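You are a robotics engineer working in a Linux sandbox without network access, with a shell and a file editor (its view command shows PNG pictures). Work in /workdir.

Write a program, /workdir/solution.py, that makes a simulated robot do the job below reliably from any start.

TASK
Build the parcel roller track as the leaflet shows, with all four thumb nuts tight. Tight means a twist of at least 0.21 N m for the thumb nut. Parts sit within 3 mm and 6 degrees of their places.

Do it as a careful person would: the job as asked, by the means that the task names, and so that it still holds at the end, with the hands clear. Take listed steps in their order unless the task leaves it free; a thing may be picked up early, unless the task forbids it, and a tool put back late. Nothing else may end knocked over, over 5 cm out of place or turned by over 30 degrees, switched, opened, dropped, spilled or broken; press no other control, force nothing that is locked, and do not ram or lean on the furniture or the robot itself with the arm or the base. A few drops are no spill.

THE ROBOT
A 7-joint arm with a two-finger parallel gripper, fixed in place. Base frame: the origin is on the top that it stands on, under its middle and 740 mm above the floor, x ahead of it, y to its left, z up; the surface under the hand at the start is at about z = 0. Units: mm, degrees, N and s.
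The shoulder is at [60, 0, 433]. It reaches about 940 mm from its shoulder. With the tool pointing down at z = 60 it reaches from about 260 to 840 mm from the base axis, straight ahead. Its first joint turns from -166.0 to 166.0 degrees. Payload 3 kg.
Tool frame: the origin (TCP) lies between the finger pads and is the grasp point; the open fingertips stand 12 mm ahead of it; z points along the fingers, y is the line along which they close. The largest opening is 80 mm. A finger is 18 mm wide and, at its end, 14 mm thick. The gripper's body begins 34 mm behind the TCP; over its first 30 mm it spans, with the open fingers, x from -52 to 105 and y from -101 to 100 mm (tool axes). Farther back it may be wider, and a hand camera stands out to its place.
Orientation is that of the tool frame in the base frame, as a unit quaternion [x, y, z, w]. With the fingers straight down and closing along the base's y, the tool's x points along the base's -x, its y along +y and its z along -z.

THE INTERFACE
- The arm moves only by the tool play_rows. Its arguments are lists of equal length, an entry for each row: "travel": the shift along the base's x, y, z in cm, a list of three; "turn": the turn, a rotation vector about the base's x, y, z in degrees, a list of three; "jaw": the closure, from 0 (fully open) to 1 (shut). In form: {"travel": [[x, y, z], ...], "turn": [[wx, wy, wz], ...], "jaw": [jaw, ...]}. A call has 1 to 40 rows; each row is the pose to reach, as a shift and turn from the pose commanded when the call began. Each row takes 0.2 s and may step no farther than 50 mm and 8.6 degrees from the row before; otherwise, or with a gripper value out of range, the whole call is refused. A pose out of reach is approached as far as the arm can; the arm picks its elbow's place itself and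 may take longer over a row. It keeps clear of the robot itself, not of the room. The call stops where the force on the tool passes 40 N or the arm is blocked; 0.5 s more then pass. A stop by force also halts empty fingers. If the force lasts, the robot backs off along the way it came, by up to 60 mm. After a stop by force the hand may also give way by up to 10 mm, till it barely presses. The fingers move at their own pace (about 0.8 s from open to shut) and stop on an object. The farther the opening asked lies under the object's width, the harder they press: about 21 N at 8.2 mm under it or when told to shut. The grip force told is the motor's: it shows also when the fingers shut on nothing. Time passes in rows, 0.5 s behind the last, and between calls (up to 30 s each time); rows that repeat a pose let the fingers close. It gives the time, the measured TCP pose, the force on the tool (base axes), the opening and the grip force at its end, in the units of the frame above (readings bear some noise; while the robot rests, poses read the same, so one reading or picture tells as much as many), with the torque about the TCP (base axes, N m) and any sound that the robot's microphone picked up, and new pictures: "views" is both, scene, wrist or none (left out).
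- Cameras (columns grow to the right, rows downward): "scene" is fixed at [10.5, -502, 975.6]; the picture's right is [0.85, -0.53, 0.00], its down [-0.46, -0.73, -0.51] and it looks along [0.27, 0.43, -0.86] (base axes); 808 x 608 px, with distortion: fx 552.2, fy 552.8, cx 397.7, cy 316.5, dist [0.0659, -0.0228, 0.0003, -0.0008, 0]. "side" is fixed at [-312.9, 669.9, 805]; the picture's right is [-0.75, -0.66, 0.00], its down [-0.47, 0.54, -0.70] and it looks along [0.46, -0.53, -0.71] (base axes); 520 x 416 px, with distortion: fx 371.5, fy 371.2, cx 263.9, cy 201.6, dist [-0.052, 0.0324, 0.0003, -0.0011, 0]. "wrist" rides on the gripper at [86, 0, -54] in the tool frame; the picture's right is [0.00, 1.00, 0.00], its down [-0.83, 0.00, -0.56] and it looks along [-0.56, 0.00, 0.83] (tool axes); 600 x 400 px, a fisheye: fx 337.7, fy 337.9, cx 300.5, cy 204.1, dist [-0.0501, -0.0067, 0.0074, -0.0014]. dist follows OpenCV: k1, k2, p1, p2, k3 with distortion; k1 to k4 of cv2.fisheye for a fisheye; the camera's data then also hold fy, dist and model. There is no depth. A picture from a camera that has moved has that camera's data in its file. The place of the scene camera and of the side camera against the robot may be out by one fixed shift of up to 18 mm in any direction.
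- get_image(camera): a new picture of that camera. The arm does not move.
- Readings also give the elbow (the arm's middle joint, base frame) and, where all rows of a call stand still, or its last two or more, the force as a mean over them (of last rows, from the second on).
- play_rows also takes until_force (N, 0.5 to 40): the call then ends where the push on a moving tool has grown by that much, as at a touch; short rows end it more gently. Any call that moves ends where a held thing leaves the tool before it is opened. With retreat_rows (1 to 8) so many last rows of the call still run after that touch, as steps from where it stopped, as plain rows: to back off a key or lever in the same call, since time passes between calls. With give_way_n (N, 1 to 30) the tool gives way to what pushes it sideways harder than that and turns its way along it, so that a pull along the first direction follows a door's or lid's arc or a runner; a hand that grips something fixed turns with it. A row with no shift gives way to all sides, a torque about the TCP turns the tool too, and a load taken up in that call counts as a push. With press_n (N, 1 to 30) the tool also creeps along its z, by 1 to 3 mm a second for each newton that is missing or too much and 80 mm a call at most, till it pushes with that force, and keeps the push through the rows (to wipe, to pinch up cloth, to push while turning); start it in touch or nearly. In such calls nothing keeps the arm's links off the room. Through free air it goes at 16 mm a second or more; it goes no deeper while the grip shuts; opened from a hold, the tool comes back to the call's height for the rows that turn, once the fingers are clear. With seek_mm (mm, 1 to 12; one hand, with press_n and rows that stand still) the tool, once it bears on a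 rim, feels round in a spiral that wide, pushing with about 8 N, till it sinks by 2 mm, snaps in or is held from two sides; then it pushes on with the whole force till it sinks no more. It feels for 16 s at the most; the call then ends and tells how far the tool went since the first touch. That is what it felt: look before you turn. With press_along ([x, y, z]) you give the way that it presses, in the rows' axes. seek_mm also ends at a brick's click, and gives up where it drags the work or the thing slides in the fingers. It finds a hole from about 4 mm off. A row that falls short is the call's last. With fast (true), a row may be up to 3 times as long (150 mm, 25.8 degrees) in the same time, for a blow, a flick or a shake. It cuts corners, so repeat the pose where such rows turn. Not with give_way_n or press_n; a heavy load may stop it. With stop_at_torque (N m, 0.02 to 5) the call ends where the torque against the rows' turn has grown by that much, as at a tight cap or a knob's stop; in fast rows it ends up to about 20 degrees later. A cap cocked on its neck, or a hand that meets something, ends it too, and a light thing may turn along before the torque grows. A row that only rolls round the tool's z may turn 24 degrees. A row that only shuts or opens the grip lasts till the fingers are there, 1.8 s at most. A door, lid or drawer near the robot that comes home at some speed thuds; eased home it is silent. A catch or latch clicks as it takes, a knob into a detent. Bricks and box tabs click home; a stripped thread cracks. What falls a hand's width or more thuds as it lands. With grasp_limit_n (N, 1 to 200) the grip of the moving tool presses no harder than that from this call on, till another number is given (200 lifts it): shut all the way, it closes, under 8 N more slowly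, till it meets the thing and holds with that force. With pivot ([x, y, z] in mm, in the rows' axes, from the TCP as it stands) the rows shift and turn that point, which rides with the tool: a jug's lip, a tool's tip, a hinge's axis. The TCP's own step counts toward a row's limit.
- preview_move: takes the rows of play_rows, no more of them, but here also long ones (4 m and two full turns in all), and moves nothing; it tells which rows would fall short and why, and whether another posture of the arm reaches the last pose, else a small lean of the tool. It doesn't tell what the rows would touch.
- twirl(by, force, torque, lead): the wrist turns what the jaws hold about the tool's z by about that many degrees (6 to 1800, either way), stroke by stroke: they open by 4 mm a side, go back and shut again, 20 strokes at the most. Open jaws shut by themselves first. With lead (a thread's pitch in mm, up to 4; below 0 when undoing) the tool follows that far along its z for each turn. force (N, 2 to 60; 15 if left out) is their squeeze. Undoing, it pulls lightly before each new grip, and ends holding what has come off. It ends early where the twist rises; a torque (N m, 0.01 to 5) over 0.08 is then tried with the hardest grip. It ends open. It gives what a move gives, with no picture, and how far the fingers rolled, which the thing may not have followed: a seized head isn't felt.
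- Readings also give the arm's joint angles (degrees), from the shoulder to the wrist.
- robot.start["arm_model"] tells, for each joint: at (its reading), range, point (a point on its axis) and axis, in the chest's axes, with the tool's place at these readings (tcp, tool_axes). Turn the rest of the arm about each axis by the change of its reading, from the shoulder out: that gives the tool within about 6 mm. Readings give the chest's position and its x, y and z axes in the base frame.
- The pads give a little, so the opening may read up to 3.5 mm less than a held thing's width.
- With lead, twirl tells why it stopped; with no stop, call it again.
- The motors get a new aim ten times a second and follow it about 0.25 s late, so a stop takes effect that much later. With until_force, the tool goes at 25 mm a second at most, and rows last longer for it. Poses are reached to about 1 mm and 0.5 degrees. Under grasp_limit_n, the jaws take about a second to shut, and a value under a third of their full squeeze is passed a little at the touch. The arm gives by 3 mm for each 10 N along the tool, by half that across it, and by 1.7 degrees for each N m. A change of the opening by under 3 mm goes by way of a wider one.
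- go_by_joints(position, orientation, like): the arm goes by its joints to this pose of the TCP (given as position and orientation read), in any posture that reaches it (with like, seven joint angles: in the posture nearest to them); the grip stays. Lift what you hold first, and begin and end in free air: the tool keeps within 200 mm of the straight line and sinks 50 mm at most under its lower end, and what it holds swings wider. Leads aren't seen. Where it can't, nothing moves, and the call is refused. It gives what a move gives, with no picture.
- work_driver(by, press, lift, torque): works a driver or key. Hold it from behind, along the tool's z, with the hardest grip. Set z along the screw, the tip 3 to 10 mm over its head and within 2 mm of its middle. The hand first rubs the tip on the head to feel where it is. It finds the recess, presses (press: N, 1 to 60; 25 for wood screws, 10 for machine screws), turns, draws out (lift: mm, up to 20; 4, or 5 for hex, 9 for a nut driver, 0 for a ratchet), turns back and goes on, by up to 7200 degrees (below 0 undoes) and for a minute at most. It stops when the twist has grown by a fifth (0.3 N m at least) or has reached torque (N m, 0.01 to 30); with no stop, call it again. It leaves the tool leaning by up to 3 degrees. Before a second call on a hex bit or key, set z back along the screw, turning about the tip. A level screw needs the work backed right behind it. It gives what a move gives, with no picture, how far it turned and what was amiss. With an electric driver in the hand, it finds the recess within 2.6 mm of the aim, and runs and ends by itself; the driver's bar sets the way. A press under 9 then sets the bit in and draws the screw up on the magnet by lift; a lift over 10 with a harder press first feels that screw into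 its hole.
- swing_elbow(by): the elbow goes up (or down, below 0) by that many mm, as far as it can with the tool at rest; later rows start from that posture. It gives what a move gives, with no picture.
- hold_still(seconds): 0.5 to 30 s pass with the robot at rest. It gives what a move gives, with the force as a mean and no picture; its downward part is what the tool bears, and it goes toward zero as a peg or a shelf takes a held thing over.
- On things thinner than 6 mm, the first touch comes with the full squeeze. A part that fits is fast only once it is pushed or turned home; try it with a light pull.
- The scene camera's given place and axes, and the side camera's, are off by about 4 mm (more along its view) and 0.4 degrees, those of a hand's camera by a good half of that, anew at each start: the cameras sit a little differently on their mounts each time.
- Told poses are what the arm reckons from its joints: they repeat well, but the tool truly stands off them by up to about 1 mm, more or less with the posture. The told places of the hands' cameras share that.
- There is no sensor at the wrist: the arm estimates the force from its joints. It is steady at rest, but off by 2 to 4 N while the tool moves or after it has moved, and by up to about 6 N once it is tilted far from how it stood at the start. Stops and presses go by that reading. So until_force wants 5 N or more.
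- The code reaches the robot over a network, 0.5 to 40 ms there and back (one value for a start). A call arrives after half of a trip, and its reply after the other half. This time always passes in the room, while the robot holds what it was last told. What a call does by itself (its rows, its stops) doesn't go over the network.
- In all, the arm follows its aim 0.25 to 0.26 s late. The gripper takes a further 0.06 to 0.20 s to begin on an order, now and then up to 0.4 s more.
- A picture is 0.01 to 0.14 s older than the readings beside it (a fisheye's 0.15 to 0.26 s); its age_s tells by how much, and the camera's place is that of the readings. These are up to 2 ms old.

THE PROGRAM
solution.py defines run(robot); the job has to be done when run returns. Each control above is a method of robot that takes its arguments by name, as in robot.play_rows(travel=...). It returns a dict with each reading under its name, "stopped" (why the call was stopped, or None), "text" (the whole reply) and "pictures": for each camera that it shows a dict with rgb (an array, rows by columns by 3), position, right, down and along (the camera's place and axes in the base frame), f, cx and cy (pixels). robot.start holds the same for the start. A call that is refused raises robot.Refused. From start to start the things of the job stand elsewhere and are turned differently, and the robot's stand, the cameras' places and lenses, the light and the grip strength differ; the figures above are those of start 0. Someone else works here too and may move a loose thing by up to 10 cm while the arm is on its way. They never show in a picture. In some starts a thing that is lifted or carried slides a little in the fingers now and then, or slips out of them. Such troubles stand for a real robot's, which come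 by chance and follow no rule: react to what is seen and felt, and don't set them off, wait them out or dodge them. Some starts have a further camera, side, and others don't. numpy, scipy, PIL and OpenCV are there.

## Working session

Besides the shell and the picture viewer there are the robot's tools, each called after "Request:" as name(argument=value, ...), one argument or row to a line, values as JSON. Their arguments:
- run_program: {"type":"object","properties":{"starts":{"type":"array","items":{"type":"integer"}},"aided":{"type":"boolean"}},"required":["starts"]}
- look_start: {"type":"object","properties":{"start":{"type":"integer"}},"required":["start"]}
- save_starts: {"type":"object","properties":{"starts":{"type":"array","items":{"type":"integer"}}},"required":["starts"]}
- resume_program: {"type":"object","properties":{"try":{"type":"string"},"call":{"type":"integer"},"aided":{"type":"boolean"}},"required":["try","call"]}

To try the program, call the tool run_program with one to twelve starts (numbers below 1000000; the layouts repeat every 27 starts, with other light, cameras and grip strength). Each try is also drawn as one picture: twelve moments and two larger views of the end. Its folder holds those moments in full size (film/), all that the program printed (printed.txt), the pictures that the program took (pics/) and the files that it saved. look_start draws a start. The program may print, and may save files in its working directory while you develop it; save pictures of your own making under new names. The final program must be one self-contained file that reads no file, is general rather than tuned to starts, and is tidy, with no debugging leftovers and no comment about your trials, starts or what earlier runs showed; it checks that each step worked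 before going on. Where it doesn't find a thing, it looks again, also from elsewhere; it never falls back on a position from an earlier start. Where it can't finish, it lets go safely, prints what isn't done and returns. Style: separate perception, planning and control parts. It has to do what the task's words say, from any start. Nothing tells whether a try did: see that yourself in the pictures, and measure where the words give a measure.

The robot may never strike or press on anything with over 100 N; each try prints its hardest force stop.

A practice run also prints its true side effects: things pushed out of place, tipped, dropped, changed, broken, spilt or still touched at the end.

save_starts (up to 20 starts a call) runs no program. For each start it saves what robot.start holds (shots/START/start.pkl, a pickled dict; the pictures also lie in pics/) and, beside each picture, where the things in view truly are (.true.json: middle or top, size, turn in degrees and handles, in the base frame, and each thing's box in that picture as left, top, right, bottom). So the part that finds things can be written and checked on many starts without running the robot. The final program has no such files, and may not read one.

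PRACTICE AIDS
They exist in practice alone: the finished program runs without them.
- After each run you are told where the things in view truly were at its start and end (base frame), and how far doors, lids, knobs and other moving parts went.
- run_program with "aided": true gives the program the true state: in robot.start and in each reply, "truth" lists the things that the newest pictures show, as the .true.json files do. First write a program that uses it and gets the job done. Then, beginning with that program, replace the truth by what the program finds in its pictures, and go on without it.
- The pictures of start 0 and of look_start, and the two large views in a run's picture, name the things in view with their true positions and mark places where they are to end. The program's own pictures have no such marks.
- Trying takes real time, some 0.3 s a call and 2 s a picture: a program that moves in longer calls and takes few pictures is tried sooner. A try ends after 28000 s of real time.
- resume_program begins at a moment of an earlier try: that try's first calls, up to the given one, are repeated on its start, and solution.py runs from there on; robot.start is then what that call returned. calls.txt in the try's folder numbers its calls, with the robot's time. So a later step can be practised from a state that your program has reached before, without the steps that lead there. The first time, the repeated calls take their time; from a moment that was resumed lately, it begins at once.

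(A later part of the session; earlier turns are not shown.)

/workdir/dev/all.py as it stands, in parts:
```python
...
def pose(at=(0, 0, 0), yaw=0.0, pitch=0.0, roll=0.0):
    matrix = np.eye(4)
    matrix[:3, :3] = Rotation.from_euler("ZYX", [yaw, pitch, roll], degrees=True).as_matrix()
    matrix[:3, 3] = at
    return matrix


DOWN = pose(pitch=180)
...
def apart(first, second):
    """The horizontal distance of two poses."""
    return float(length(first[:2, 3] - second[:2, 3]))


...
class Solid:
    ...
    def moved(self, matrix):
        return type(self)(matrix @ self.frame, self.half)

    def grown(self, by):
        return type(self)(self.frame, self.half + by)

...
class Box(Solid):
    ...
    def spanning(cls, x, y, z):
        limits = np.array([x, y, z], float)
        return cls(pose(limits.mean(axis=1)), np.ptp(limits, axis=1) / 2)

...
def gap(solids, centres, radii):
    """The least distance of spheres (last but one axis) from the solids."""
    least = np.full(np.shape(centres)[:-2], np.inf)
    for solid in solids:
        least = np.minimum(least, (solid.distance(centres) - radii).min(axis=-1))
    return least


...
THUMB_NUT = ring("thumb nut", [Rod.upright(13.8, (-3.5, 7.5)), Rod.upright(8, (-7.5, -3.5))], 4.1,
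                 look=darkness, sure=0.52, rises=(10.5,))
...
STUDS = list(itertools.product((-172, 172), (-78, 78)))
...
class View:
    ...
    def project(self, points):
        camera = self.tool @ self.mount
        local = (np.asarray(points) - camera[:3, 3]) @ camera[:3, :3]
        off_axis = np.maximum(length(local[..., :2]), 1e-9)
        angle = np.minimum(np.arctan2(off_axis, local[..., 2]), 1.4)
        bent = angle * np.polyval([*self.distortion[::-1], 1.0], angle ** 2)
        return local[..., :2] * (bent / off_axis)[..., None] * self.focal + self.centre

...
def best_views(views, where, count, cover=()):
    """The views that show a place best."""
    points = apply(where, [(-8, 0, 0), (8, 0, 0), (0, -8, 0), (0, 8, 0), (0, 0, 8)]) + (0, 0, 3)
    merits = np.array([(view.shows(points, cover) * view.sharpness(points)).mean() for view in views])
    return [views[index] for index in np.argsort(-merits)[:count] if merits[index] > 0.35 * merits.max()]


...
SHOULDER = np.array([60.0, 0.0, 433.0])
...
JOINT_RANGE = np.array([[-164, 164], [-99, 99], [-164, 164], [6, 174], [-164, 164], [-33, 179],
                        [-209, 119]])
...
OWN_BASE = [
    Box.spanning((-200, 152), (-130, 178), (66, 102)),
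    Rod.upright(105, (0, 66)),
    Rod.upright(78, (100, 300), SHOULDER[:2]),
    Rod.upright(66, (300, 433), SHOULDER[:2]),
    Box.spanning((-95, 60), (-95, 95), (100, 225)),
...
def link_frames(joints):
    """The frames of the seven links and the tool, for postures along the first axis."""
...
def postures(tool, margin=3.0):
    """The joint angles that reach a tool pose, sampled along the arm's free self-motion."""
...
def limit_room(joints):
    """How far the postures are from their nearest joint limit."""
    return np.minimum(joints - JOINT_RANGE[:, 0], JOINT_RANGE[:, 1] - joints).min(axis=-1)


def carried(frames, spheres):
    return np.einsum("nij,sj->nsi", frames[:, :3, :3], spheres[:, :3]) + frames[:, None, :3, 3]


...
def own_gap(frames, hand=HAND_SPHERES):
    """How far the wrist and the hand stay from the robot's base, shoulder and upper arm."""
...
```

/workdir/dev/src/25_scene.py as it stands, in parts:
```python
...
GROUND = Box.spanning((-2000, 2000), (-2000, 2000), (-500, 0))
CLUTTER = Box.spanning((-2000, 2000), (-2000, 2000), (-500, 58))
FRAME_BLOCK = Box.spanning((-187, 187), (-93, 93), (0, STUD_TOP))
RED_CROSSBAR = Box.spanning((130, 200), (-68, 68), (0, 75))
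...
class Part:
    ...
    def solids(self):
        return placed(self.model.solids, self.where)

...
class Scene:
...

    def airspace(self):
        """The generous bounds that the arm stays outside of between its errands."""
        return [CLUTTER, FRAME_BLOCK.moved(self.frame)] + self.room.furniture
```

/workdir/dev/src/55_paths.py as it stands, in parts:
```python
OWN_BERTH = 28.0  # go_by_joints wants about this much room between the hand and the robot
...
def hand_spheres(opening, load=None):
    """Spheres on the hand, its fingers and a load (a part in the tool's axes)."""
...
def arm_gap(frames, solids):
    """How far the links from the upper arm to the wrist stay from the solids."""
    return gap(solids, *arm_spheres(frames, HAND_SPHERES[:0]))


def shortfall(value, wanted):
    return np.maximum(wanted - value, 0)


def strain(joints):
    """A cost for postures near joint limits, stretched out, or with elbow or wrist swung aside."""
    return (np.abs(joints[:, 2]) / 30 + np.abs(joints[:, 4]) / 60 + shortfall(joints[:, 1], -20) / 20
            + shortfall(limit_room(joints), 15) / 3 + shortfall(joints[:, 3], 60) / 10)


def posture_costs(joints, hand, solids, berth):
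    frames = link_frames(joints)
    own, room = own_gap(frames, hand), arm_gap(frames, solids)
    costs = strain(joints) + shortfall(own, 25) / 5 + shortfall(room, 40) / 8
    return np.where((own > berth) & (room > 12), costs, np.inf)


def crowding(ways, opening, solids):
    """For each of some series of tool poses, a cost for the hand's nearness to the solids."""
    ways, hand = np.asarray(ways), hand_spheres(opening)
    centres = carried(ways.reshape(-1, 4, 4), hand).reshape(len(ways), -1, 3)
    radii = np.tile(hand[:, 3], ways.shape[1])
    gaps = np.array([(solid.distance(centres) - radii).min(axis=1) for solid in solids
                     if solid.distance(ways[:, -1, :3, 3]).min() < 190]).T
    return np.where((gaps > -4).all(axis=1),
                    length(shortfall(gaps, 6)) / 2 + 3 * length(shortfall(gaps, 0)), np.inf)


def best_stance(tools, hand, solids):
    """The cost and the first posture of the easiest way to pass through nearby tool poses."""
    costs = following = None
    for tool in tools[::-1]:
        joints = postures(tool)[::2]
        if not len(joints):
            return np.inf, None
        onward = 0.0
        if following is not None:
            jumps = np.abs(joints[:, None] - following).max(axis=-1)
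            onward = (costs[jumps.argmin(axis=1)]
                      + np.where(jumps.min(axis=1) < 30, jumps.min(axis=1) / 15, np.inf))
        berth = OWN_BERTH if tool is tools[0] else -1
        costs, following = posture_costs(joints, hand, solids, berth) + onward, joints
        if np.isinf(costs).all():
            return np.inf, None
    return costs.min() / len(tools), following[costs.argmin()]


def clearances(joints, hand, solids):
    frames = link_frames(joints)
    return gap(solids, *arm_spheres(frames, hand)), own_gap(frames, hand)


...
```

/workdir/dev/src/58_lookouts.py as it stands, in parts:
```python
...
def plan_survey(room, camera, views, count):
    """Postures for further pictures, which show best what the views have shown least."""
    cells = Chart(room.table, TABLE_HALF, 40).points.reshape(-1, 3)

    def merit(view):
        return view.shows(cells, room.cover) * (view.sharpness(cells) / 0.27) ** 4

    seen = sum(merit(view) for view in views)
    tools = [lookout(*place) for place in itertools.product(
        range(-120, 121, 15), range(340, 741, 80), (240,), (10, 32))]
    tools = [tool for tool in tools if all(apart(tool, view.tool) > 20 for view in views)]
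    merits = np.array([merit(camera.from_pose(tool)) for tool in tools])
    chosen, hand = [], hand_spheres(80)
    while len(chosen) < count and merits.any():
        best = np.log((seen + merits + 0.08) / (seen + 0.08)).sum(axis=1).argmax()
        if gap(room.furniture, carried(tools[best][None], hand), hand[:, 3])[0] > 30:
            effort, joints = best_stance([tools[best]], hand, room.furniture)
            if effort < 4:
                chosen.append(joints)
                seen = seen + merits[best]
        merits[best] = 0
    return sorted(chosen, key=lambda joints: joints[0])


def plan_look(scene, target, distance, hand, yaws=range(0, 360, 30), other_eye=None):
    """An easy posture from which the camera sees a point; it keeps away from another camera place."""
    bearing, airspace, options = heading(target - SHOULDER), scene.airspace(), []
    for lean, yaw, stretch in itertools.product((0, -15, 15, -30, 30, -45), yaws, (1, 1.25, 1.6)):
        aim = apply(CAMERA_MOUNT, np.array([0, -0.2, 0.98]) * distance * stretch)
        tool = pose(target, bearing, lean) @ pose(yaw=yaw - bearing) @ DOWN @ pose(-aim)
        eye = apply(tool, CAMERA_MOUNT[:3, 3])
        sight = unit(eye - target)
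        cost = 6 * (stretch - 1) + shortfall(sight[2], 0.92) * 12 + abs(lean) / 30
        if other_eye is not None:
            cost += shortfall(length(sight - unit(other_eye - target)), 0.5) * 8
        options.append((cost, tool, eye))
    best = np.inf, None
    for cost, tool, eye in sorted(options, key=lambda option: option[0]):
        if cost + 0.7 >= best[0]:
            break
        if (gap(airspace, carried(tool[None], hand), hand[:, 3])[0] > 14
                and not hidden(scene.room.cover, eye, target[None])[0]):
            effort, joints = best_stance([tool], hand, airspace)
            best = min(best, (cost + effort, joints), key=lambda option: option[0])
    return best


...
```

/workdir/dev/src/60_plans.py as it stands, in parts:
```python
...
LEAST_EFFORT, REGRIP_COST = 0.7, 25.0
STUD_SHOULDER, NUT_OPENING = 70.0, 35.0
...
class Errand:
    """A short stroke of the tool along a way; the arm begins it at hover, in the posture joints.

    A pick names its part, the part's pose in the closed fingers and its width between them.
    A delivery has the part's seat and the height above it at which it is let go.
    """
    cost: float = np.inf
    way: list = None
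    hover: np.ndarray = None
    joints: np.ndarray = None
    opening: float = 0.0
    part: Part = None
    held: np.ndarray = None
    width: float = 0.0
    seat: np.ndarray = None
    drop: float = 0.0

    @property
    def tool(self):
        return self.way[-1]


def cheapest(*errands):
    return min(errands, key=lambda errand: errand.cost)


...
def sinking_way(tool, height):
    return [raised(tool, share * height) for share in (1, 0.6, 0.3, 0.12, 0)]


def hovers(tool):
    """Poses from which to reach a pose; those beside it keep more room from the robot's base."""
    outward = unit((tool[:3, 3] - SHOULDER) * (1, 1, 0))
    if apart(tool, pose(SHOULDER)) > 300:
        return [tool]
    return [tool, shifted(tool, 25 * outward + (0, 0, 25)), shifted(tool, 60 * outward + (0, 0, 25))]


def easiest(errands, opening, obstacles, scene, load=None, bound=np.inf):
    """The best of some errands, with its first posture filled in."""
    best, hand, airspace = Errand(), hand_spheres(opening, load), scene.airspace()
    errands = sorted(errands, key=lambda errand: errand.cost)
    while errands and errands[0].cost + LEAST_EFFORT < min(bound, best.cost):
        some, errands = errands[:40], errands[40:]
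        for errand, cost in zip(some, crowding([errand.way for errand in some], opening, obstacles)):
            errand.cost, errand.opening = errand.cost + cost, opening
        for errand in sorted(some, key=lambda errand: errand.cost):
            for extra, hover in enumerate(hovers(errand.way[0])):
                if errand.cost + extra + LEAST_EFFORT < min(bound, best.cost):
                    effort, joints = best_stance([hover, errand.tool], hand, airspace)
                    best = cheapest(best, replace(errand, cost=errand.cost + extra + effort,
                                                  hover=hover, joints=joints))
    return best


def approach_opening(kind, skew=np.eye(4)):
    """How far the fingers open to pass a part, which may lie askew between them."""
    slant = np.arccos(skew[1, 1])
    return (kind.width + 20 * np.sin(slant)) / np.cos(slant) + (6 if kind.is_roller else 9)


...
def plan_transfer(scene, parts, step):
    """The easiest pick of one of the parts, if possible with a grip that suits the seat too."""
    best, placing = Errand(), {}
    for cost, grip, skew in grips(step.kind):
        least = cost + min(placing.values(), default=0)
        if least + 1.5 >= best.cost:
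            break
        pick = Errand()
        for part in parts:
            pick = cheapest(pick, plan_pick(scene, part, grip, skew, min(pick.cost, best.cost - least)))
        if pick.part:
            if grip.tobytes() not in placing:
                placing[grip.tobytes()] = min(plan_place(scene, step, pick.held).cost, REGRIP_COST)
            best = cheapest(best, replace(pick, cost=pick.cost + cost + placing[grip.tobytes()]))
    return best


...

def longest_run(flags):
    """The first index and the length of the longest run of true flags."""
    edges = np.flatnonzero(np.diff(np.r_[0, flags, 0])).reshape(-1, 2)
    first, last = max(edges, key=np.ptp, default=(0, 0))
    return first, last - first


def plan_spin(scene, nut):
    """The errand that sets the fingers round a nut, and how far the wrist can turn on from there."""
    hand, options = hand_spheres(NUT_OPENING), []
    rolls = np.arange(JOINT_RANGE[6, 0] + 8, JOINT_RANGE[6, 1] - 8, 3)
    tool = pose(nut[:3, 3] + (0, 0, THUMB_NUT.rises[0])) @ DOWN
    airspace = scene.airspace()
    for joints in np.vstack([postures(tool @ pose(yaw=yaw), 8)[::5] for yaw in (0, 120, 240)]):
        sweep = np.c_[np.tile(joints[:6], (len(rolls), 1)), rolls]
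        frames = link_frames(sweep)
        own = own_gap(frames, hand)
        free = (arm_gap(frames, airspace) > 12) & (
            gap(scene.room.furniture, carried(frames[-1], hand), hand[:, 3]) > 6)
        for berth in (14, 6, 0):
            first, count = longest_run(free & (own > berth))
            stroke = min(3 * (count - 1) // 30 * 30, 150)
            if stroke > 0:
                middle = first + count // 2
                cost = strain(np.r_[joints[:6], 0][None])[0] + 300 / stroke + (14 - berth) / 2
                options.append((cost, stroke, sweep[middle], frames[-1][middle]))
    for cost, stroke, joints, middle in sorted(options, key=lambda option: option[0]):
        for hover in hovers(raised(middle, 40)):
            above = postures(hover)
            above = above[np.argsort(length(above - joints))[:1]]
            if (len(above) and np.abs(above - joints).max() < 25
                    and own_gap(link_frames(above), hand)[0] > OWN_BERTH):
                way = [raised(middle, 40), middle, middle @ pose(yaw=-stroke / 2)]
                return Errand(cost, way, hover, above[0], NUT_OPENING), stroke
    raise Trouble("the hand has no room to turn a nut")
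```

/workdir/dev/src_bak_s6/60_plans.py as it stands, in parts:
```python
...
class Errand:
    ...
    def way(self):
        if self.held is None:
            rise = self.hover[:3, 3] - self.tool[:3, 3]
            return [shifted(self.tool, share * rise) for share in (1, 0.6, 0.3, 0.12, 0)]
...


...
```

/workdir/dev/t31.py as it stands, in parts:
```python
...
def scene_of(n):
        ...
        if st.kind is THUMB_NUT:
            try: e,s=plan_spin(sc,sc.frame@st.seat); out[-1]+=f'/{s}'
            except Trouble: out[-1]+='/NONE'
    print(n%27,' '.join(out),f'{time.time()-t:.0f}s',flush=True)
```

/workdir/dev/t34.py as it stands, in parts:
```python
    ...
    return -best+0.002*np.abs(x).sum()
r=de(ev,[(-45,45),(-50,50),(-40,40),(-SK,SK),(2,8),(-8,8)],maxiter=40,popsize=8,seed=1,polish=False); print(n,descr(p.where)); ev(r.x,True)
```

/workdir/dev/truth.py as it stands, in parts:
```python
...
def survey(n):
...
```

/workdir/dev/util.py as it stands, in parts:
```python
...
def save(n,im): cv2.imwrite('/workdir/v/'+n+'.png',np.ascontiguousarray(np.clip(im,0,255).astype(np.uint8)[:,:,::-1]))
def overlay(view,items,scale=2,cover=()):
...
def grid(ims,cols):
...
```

View /workdir/v/a.png

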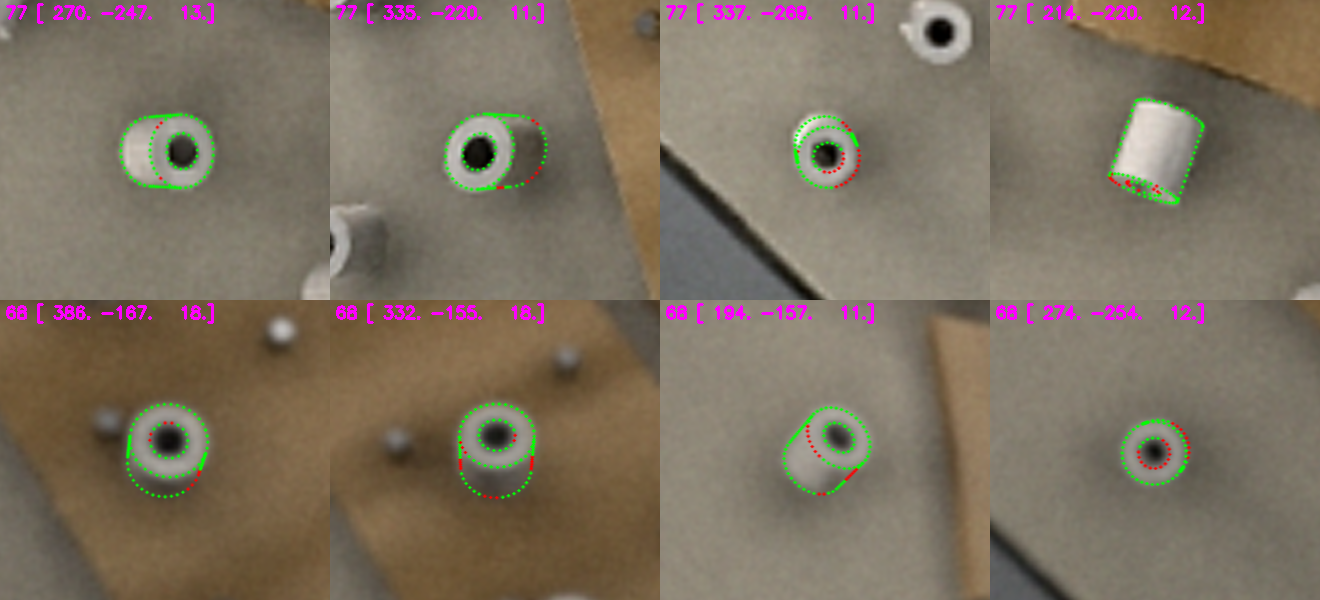

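```bash
cd /workdir/dev; python3 - <<'E'
s=open('src/55_paths.py').read()
a=s.index('def best_stance'); b=s.index('def clearances')
s=s[:a]+'''def easy_postures(tool, hand, solids, berth=OWN_BERTH):
    """The postures that reach a tool pose with room to spare, and a cost for each."""
    joints = postures(tool)[::2]
    frames = link_frames(joints)
    own, room = own_gap(frames, hand), arm_gap(frames, solids)
    costs = strain(joints) + shortfall(own, 25) / 5 + shortfall(room, 40) / 8
    usable = (own > berth) & (room > 12)
    return joints[usable], costs[usable]


def best_stance(tool, hand, solids, onward=None):
    """The cost and the posture of the easiest way to a tool pose, and on to some easy postures."""
    joints, costs = easy_postures(tool, hand, solids)
    if len(joints) and onward is not None:
        jumps = np.abs(joints[:, None] - onward[0]).max(axis=-1)
        costs = (costs + onward[1][jumps.argmin(axis=1)]
                 + np.where(jumps.min(axis=1) < 36, jumps.min(axis=1) / 15, np.inf)) / 2
    return (costs.min(), joints[costs.argmin()]) if np.isfinite(costs).any() else (np.inf, None)


'''+s[b:]
a=s.index('def posture_costs'); b=s.index('def crowding')
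s=s[:a]+s[b:]
open('src/55_paths.py','w').write(s)
s=open('src/58_lookouts.py').read()
s=s.replace("best_stance([tools[best]],","best_stance(tools[best],").replace("best_stance([tool],","best_stance(tool,")
open('src/58_lookouts.py','w').write(s)
s=open('src/60_plans.py').read()
a=s.index('def easiest'); b=s.index('def approach_opening')
s=s[:a]+'''def staged(errand, hand, scene):
    """The errand with its first posture filled in, and with what that posture costs."""
    onward = easy_postures(errand.tool, hand, scene.airspace(20), -1)
    best = Errand()
    for extra, hover in enumerate(hovers(errand.way[0]) if len(onward[0]) else ()):
        effort, joints = best_stance(hover, hand, scene.airspace(), onward)
        best = cheapest(best, replace(errand, cost=errand.cost + extra + effort, hover=hover, joints=joints))
    return best


def easiest(errands, opening, obstacles, scene, load=None, bound=np.inf):
    """The best of some errands, if it costs less than bound."""
    best, hand = Errand(), hand_spheres(opening, load)
    errands = sorted(errands, key=lambda errand: errand.cost)
    while errands and errands[0].cost + LEAST_EFFORT < min(bound, best.cost):
        some, errands = errands[:40], errands[40:]
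        for errand, cost in zip(some, crowding([errand.way for errand in some], opening, obstacles)):
            errand.cost, errand.opening = errand.cost + cost, opening
        for errand in sorted(some, key=lambda errand: errand.cost):
            if errand.cost + LEAST_EFFORT < min(bound, best.cost):
                best = cheapest(best, staged(errand, hand, scene))
    return best


'''+s[b:]
open('src/60_plans.py','w').write(s)
s=open('src/25_scene.py').read()
s=s.replace("CLUTTER = Box.spanning((-2000, 2000), (-2000, 2000), (-500, 58))\n","")
s=s.replace('''    def airspace(self):
        """The generous bounds that the arm stays outside of between its errands."""
        return [CLUTTER, FRAME_BLOCK.moved(self.frame)] + self.room.furniture''','''    def airspace(self, floor=58):
        """The generous bounds that the arm stays outside of; floor is the height of the clutter."""
        tall = [part.solids[0] for part in self.loose if part.where[2, 3] + part.model.half[2] > floor + 20]
        return [GROUND.grown(floor), FRAME_BLOCK.moved(self.frame)] + self.room.furniture + tall''')
open('src/25_scene.py','w').write(s)
E
cat > t37.py <<'E'
from t32 import *
for n in (5,9,17,2):
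    sc=scene_of(54+n); nut=min([sc.frame@pose((*s,83.5)) for s in STUDS],key=lambda w:apart(w,pose(SHOULDER)))
    hand=hand_spheres(35); rolls=np.arange(-201,111,6); tool=pose(nut[:3,3]+(0,0,10.5))@DOWN; print(n,tool[:3,3])
    J=np.vstack([postures(tool@pose(yaw=y),3) for y in (0,120,240)]); res=[]
    for j in J[::2]:
        F=link_frames(np.c_[np.tile(j[:6],(len(rolls),1)),rolls]); o=own_gap(F,hand); a=arm_gap(F,sc.airspace())
        res.append((longest_run((o>0)&(a>12))[1]*6,round(o.max()),round(a.min()),round(limit_room(j*np.r_[np.ones(6),0])),j[:6].round().tolist()))
    for r in sorted(res,reverse=True)[:4]: print('  ',r)
E
export OMP_NUM_THREADS=1 OPENBLAS_NUM_THREADS=1; python3 t37.py; (timeout 500 python3 t31.py 8 14 > /tmp/a.txt 2>&1 &) ; timeout 500 python3 t31.py 17 22 23 > /tmp/b.txt 2>&1; cat /tmp/a.txt /tmp/b.txt
```

```text
5 [173.82 146.24  94.  ]
   (np.int64(54), 13, 91, 8, [-77.0, -25.0, 156.0, 166.0, 131.0, 13.0])
   (np.int64(54), 13, 91, 8, [-77.0, -25.0, 156.0, 166.0, 131.0, 13.0])
   (np.int64(54), 13, 91, 7, [-69.0, -27.0, 150.0, 167.0, 128.0, 16.0])
   (np.int64(54), 13, 91, 7, [-69.0, -27.0, 150.0, 167.0, 128.0, 16.0])
9 [215.38  -0.92  94.  ]
   (np.int64(66), 26, 91, 9, [29.0, 23.0, -11.0, 165.0, 152.0, 9.0])
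   (np.int64(66), 26, 91, 9, [28.0, 23.0, -10.0, 165.0, 153.0, 9.0])
   (np.int64(66), 26, 91, 9, [28.0, 23.0, -10.0, 165.0, 153.0, 9.0])
   (np.int64(66), 26, 91, 9, [-27.0, 23.0, 10.0, 165.0, -154.0, 9.0])
17 [212.3   37.96  94.  ]
   (np.int64(72), 26, 91, 9, [-11.0, 23.0, 9.0, 165.0, -155.0, 8.0])
   (np.int64(72), 26, 91, 9, [-16.0, 23.0, 11.0, 165.0, -151.0, 9.0])
   (np.int64(72), 26, 91, 8, [-21.0, 23.0, 14.0, 166.0, -148.0, 10.0])
   (np.int64(72), 26, 91, 7, [-27.0, 24.0, 17.0, 167.0, -145.0, 12.0])
2 [222.62 -15.7   94.  ]
   (np.int64(84), 32, 91, 10, [21.0, 23.0, -10.0, 164.0, 152.0, 8.0])
   (np.int64(84), 32, 91, 10, [20.0, 23.0, -9.0, 164.0, 153.0, 8.0])
   (np.int64(84), 32, 91, 10, [20.0, 23.0, -9.0, 164.0, 153.0, 8.0])
   (np.int64(84), 32, 91, 10, [-31.0, 23.0, 9.0, 164.0, -153.0, 8.0])
8 1 1 5 5 11 9 [steel roller [385. 772.  15.] rescue inf down inf plain 10] 4 8 10 2 3 7 4 5 2 1/150 1/150 5/150 12/150 15s
14 1 2 3 15 9 11 10 5 5 5 1 2 6 6 6 3 1/150 1/150 4/150 1/150 14s
17 4 5 4 3 13 15 13 1 9 9 4 12 3 11 3 7 3/150 9/NONE 12/150 12/150 28s
22 1 2 5 5 10 11 11 4 10 8 3 3 8 10 5 2 1/150 1/150 5/90 6/150 16s
23 1 1 4 10 11 11 11 5 11 27s-0r6p0t16k10 1 1 6 [spacer [ 216. -221.    8.] rescue 14 down 5 plain 1] 4 3 1/150 1/150 6/120 4/150 23s
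```

```bash
cd /workdir/dev; python3 - <<'E'
s=open('src/60_plans.py').read()
a=s.index('def longest_run')
s=s[:a]+'''def plan_spin(scene, nut):
    """The errand that sets the fingers round a nut, and a stroke that the wrist has room for."""
    hand, best, errands = hand_spheres(NUT_OPENING), Errand(), []
    tools = np.array([pose(nut[:3, 3] + (0, 0, THUMB_NUT.rises[0]), yaw) @ DOWN for yaw in range(0, 360, 5)])
    centres = carried(tools, hand)
    room = np.minimum(gap(OWN_BASE, centres, hand[:, 3]), gap(scene.room.furniture, centres, hand[:, 3]) - 6)
    for index, stroke in itertools.product(range(len(tools)), (120, 90, 60, 30)):
        least = room.take(index + np.arange(-stroke // 10, stroke // 10 + 1), mode="wrap").min()
        if least > 0 and (stroke == 30 or index % 3 == 0):
            errands.append(Errand(240 / stroke + shortfall(least, 14) / 2, sinking_way(tools[index], 40),
                                  opening=NUT_OPENING, stroke=stroke))
    for errand in sorted(errands, key=lambda errand: errand.cost):
        if errand.cost + LEAST_EFFORT < best.cost:
            errand = staged(errand, hand, scene)
            if errand.hover is not None and np.abs(errand.joints[6] - JOINT_RANGE[6]).min() > errand.stroke / 2 + 15:
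                best = cheapest(best, errand)
    return best


'''
s=s.replace('''    drop: float = 0.0

    @property
    def tool''','''    drop: float = 0.0
    stroke: float = 0.0

    @property
    def tool''')
s=s.replace('''at which it is let go.
    """
    cost''','''at which it is let go. At a nut, the
    wrist has room to turn to and fro by stroke.
    """
    cost''')
open('src/60_plans.py','w').write(s)
s=open('t31.py').read()
s=s.replace('''            try: e,s=plan_spin(sc,sc.frame@st.seat); out[-1]+=f'/{s}'
            except Trouble: out[-1]+='/NONE'
''','''            e=plan_spin(sc,sc.frame@st.seat); out[-1]+=f'/{e.stroke}({e.cost:.0f})'
''')
open('t31.py','w').write(s)
E
export OMP_NUM_THREADS=1 OPENBLAS_NUM_THREADS=1; (timeout 550 python3 t31.py $(seq 0 13) > /tmp/a.txt 2>&1 &) ; timeout 550 python3 t31.py $(seq 14 26) > /tmp/b.txt 2>&1; sleep 30; cat /tmp/a.txt /tmp/b.txt
```

```text
0 1 3 7 8 12 12 14 5 13 10 2 1 10 4 7 2 1/120(3) 1/120(2) 5/90(7) 7/120(4) 11s
1 2 4 5 6 12 14 12 5 10 11 2 1 7 3 16 2 2/120(4) 1/120(2) 5/120(6) 3/120(4) 10s
2 7 31s0r8p0t13k0 8 20s0r8p0t30k0 9 13 14 6 10 8 2 2 10 4 7 2 1/120(2) 1/120(2) 8/60(9) 4/120(5) 17s
3 1 1 3 9 9 10 12 5 8 8 1 1 7 4 15 2 1/120(2) 1/120(2) 5/90(7) 4/120(4) 12s
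4 1 1 8 17s-0r4p24t24k15 11 11 10 4 7 5 1 1 5 3 6 2 1/120(2) 1/120(2) 4/120(6) 3/120(3) 11s
5 1 2 4 10 11 11 11 6 30s-0r4p0t0k0 7 1 1 12 7 26s-0r4p0t5k0 3 1/120(2) 1/120(2) 11/30(21) 6/120(5) 18s
6 1 2 6 8 9 11 15 6 10 9 1 1 9 6 5 1 1/120(2) 1/60(4) 9/60(9) 7/120(5) 14s
7 1 4 6 11 9 13 19s-0r4p12t12k0 6 14 9 1 1 9 3 6 2 1/120(3) 1/120(2) 6/60(12) 4/120(5) 11s
8 1 1 5 5 11 9 [steel roller [385. 772.  15.] rescue inf down inf plain 10] 4 8 10 2 3 7 4 5 2 1/120(2) 1/120(2) 5/120(6) 12/120(3) 15s
9 1 3 7 9 11 14 12 6 10 7 1 1 12 5 6 2 1/120(2) 1/120(2) 11/60(13) 4/120(5) 12s
10 1 2 4 6 9 10 13 4 8 15 1 1 4 3 5 1 1/120(2) 1/120(2) 4/120(6) 1/120(2) 10s
11 1 1 4 9 11 9 21s0r7p24t24k15 5 9 8 1 1 7 7 5 2 1/120(2) 1/120(2) 7/90(7) 5/120(4) 14s
12 1 1 5 7 11 11 10 16s0r19p12t22k18 5 7 1 2 7 4 4 3 1/120(2) 1/120(2) 6/120(5) 5/120(3) 17s
13 1 2 3 35s43r8p0t12k0 10 11 10 8 6 5 1 1 5 4 3 2 1/120(2) 1/120(2) 6/120(6) 4/120(4) 20s
14 1 2 3 15 9 11 10 5 5 5 1 2 6 6 6 3 1/120(2) 1/120(2) 4/120(5) 1/120(2) 14s
15 1 2 4 12 11 12 12 4 8 13 1 1 6 4 5 1 1/120(2) 1/120(2) 6/120(6) 5/120(3) 12s
16 1 3 4 6 11 9 12 7 9 8 1 1 5 7 3 3 1/120(2) 3/120(2) 7/120(6) 9/120(4) 16s
17 4 5 4 3 13 15 13 1 9 9 4 12 3 11 3 7 3/120(5) 9/60(13) 12/120(2) 12/120(2) 28s
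18 1 3 4 7 11 11 12 5 9 9 1 1 6 5 6 2 1/120(2) 1/120(2) 6/90(8) 4/120(5) 16s
19 7 1 3 10 11 11 10 3 7 8s-0r4p0t8k5 1 3 6 4 4 2 1/120(2) 1/120(2) 4/120(5) 2/120(3) 15s
20 1 2 5 6 13 18s-0r4p12t13k0 20s0r8p0t24k0 4 8 9 1 1 9 4 4 1 1/120(2) 1/120(2) 5/120(7) 4/120(3) 12s
21 1 2 5 9 11 12 12 5 10 8 1 1 9 4 4 2 1/120(2) 1/120(2) 5/90(8) 5/120(5) 13s
22 1 2 5 5 10 11 11 4 10 8 3 3 8 10 5 2 1/120(2) 1/120(2) 5/90(7) 6/120(4) 15s
23 1 1 4 10 11 11 11 5 11 27s-0r6p0t16k10 1 1 6 [spacer [ 216. -221.    8.] rescue 14 down 5 plain 1] 4 3 1/120(2) 1/120(2) 6/120(6) 4/120(4) 23s
24 1 1 4 11 11 11 9 15s0r19p12t22k18 5 16s22r4p0t12k10 2 3 6 3 1 2 1/120(2) 3/120(2) 7/120(5) 6/120(2) 22s
25 1 1 3 5 9 12 16 4 6 10 1 1 4 4 2 3 1/120(2) 2/90(3) 5/120(6) 5/120(4) 18s
26 4 6 5 10 14 14 12 5 13 14 4 1 4 1 9 [guide rail [ 411. -347.   15.] rescue 15 down 15 plain 1] 4/120(5) 1/120(2) 4/120(5) 1/120(2) 16s
```

```bash
cd /workdir/dev; python3 - <<'E'
s=open('src/60_plans.py').read()
s=s.replace("        least = cost + min(placing.values(), default=0)\n","        least = cost + min(placing.values(), default=0) % REGRIP_COST\n")
open('src/60_plans.py','w').write(s)
E
export OMP_NUM_THREADS=1; sed -i 's/maxiter=40/maxiter=80/; s/r\/3)/r\/2)/' t34.py; (python3 t31.py 5 >/tmp/a.txt &) ; python3 t34.py 8 385 772 52; python3 t34.py 8 385 772 45; cat /tmp/a.txt; python3 - <<'E'
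from truth import *
room,vs=survey(62); ims=[]
for v in best_views(vs,pose((360,720,20)),2,room.cover):
    u=v.project(np.array((360,720,20.))); im=overlay(v,[],4); ims.append(cv2.getRectSubPix(im,(800,700),tuple(map(float,4*u))))
save('a',grid(ims,2))
E
```

```text
8 [385.   772.    15.   155.26  -0.71  -0.01]
[-40.  29.  -8.  51.   8.   8.] [(np.float64(-0.0), 'ground'), (np.float64(0.0), 'end stop[335. 690.  33.]'), (np.float64(22.0), 'end stop[335. 690.  33.]')] 0  own373 arm100 / own405 arm28
[-40.  29.  -8.  51.   8.   8.] [(np.float64(-25.7), 'end stop[335. 690.  33.]'), (np.float64(-0.0), 'ground'), (np.float64(22.0), 'end stop[335. 690.  33.]')] 0  own411 arm105 / own409 arm32
8 [385.   772.    15.   155.26  -0.71  -0.01]
[ 43. -30. -11. -45.   8.   8.] [(np.float64(-21.0), 'end stop[335. 690.  33.]'), (np.float64(0.1), 'ground'), (np.float64(3.9), 'end stop[335. 690.  33.]')] 0  own409 arm101 / own415 arm30
[ 43. -30. -11. -45.   8.   8.] [(np.float64(0.1), 'ground'), (np.float64(0.5), 'end stop[335. 690.  33.]'), (np.float64(28.9), 'end stop[335. 690.  33.]')] 0  own421 arm81 / own421 arm9
```

View /workdir/v/a.png

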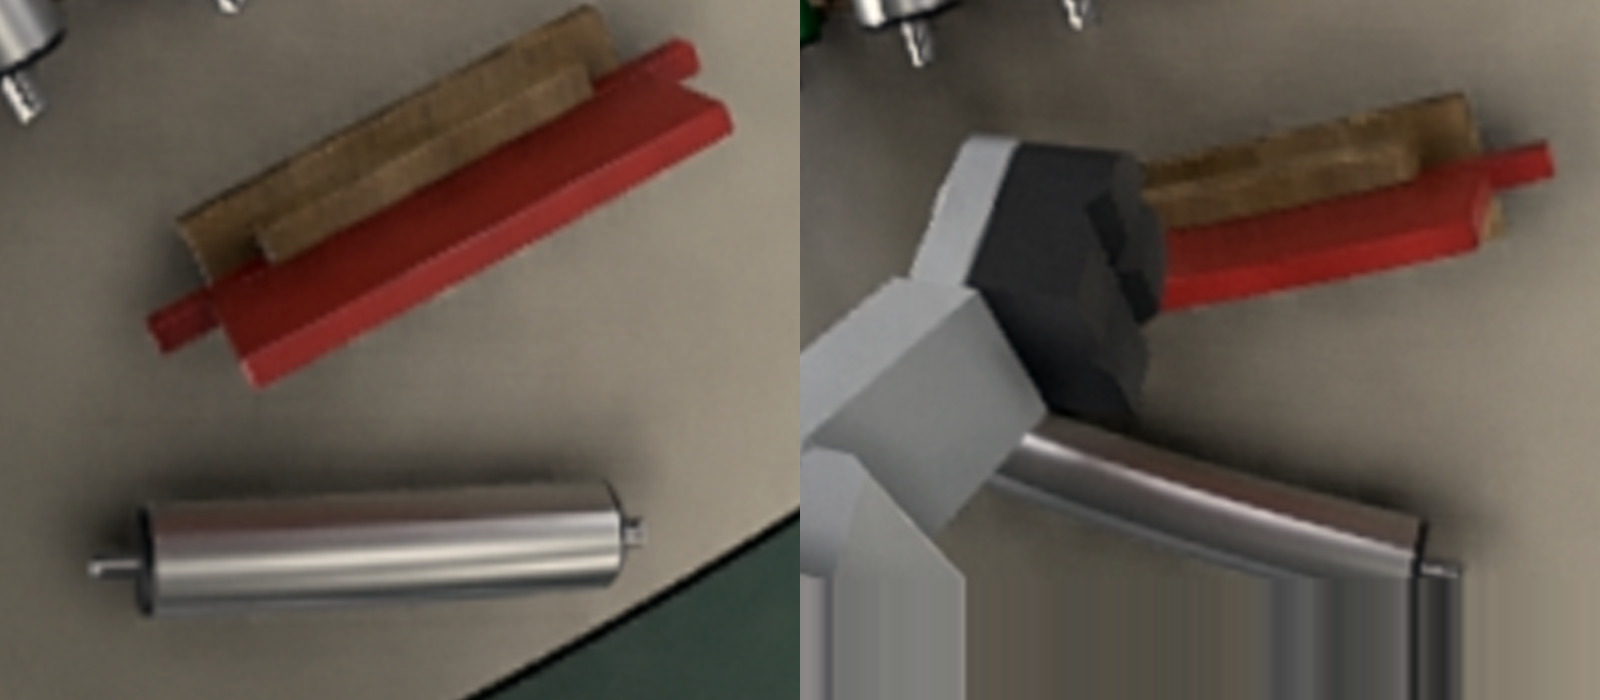

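```bash
cd /workdir/dev; cat exp17.py; cat /tmp/a.txt
```

```text
import pickle
def run(robot):
    a=Arm(robot); a.grip(80); vs=[]; low=[Box.spanning((-2000,2000),(-2000,2000),(-500,200))]
    for T in first_lookouts():
        a.travel(best_stance([T],hand_spheres(80),low)[1],low); vs.append(a.look())
    a.calibration=Calibration(vs); vs=[a.calibration.correct(v) for v in vs]
    room=find_room(vs); air=[Box.spanning((-2000,2000),(-2000,2000),(-500,100))]+room.furniture
    for q in plan_survey(room,vs,9):
        a.travel(q,air); vs.append(a.look())
    for v in vs: v.image=np.clip(v.image/a.calibration.gain+.5,0,255).astype(np.uint8)
    pickle.dump(dict(table=room.table,leaflet=room.leaflet,gain=a.calibration.gain,views=[{k:x for k,x in v.__dict__.items() if k!='cover'} for v in vs]),open('survey.pkl','wb'))
5 1 2 4 10 11 11 11 6 15 6 1 1 12 7 13 3 1/120(2) 1/120(2) 11/30(21) 6/120(5) 30s
```

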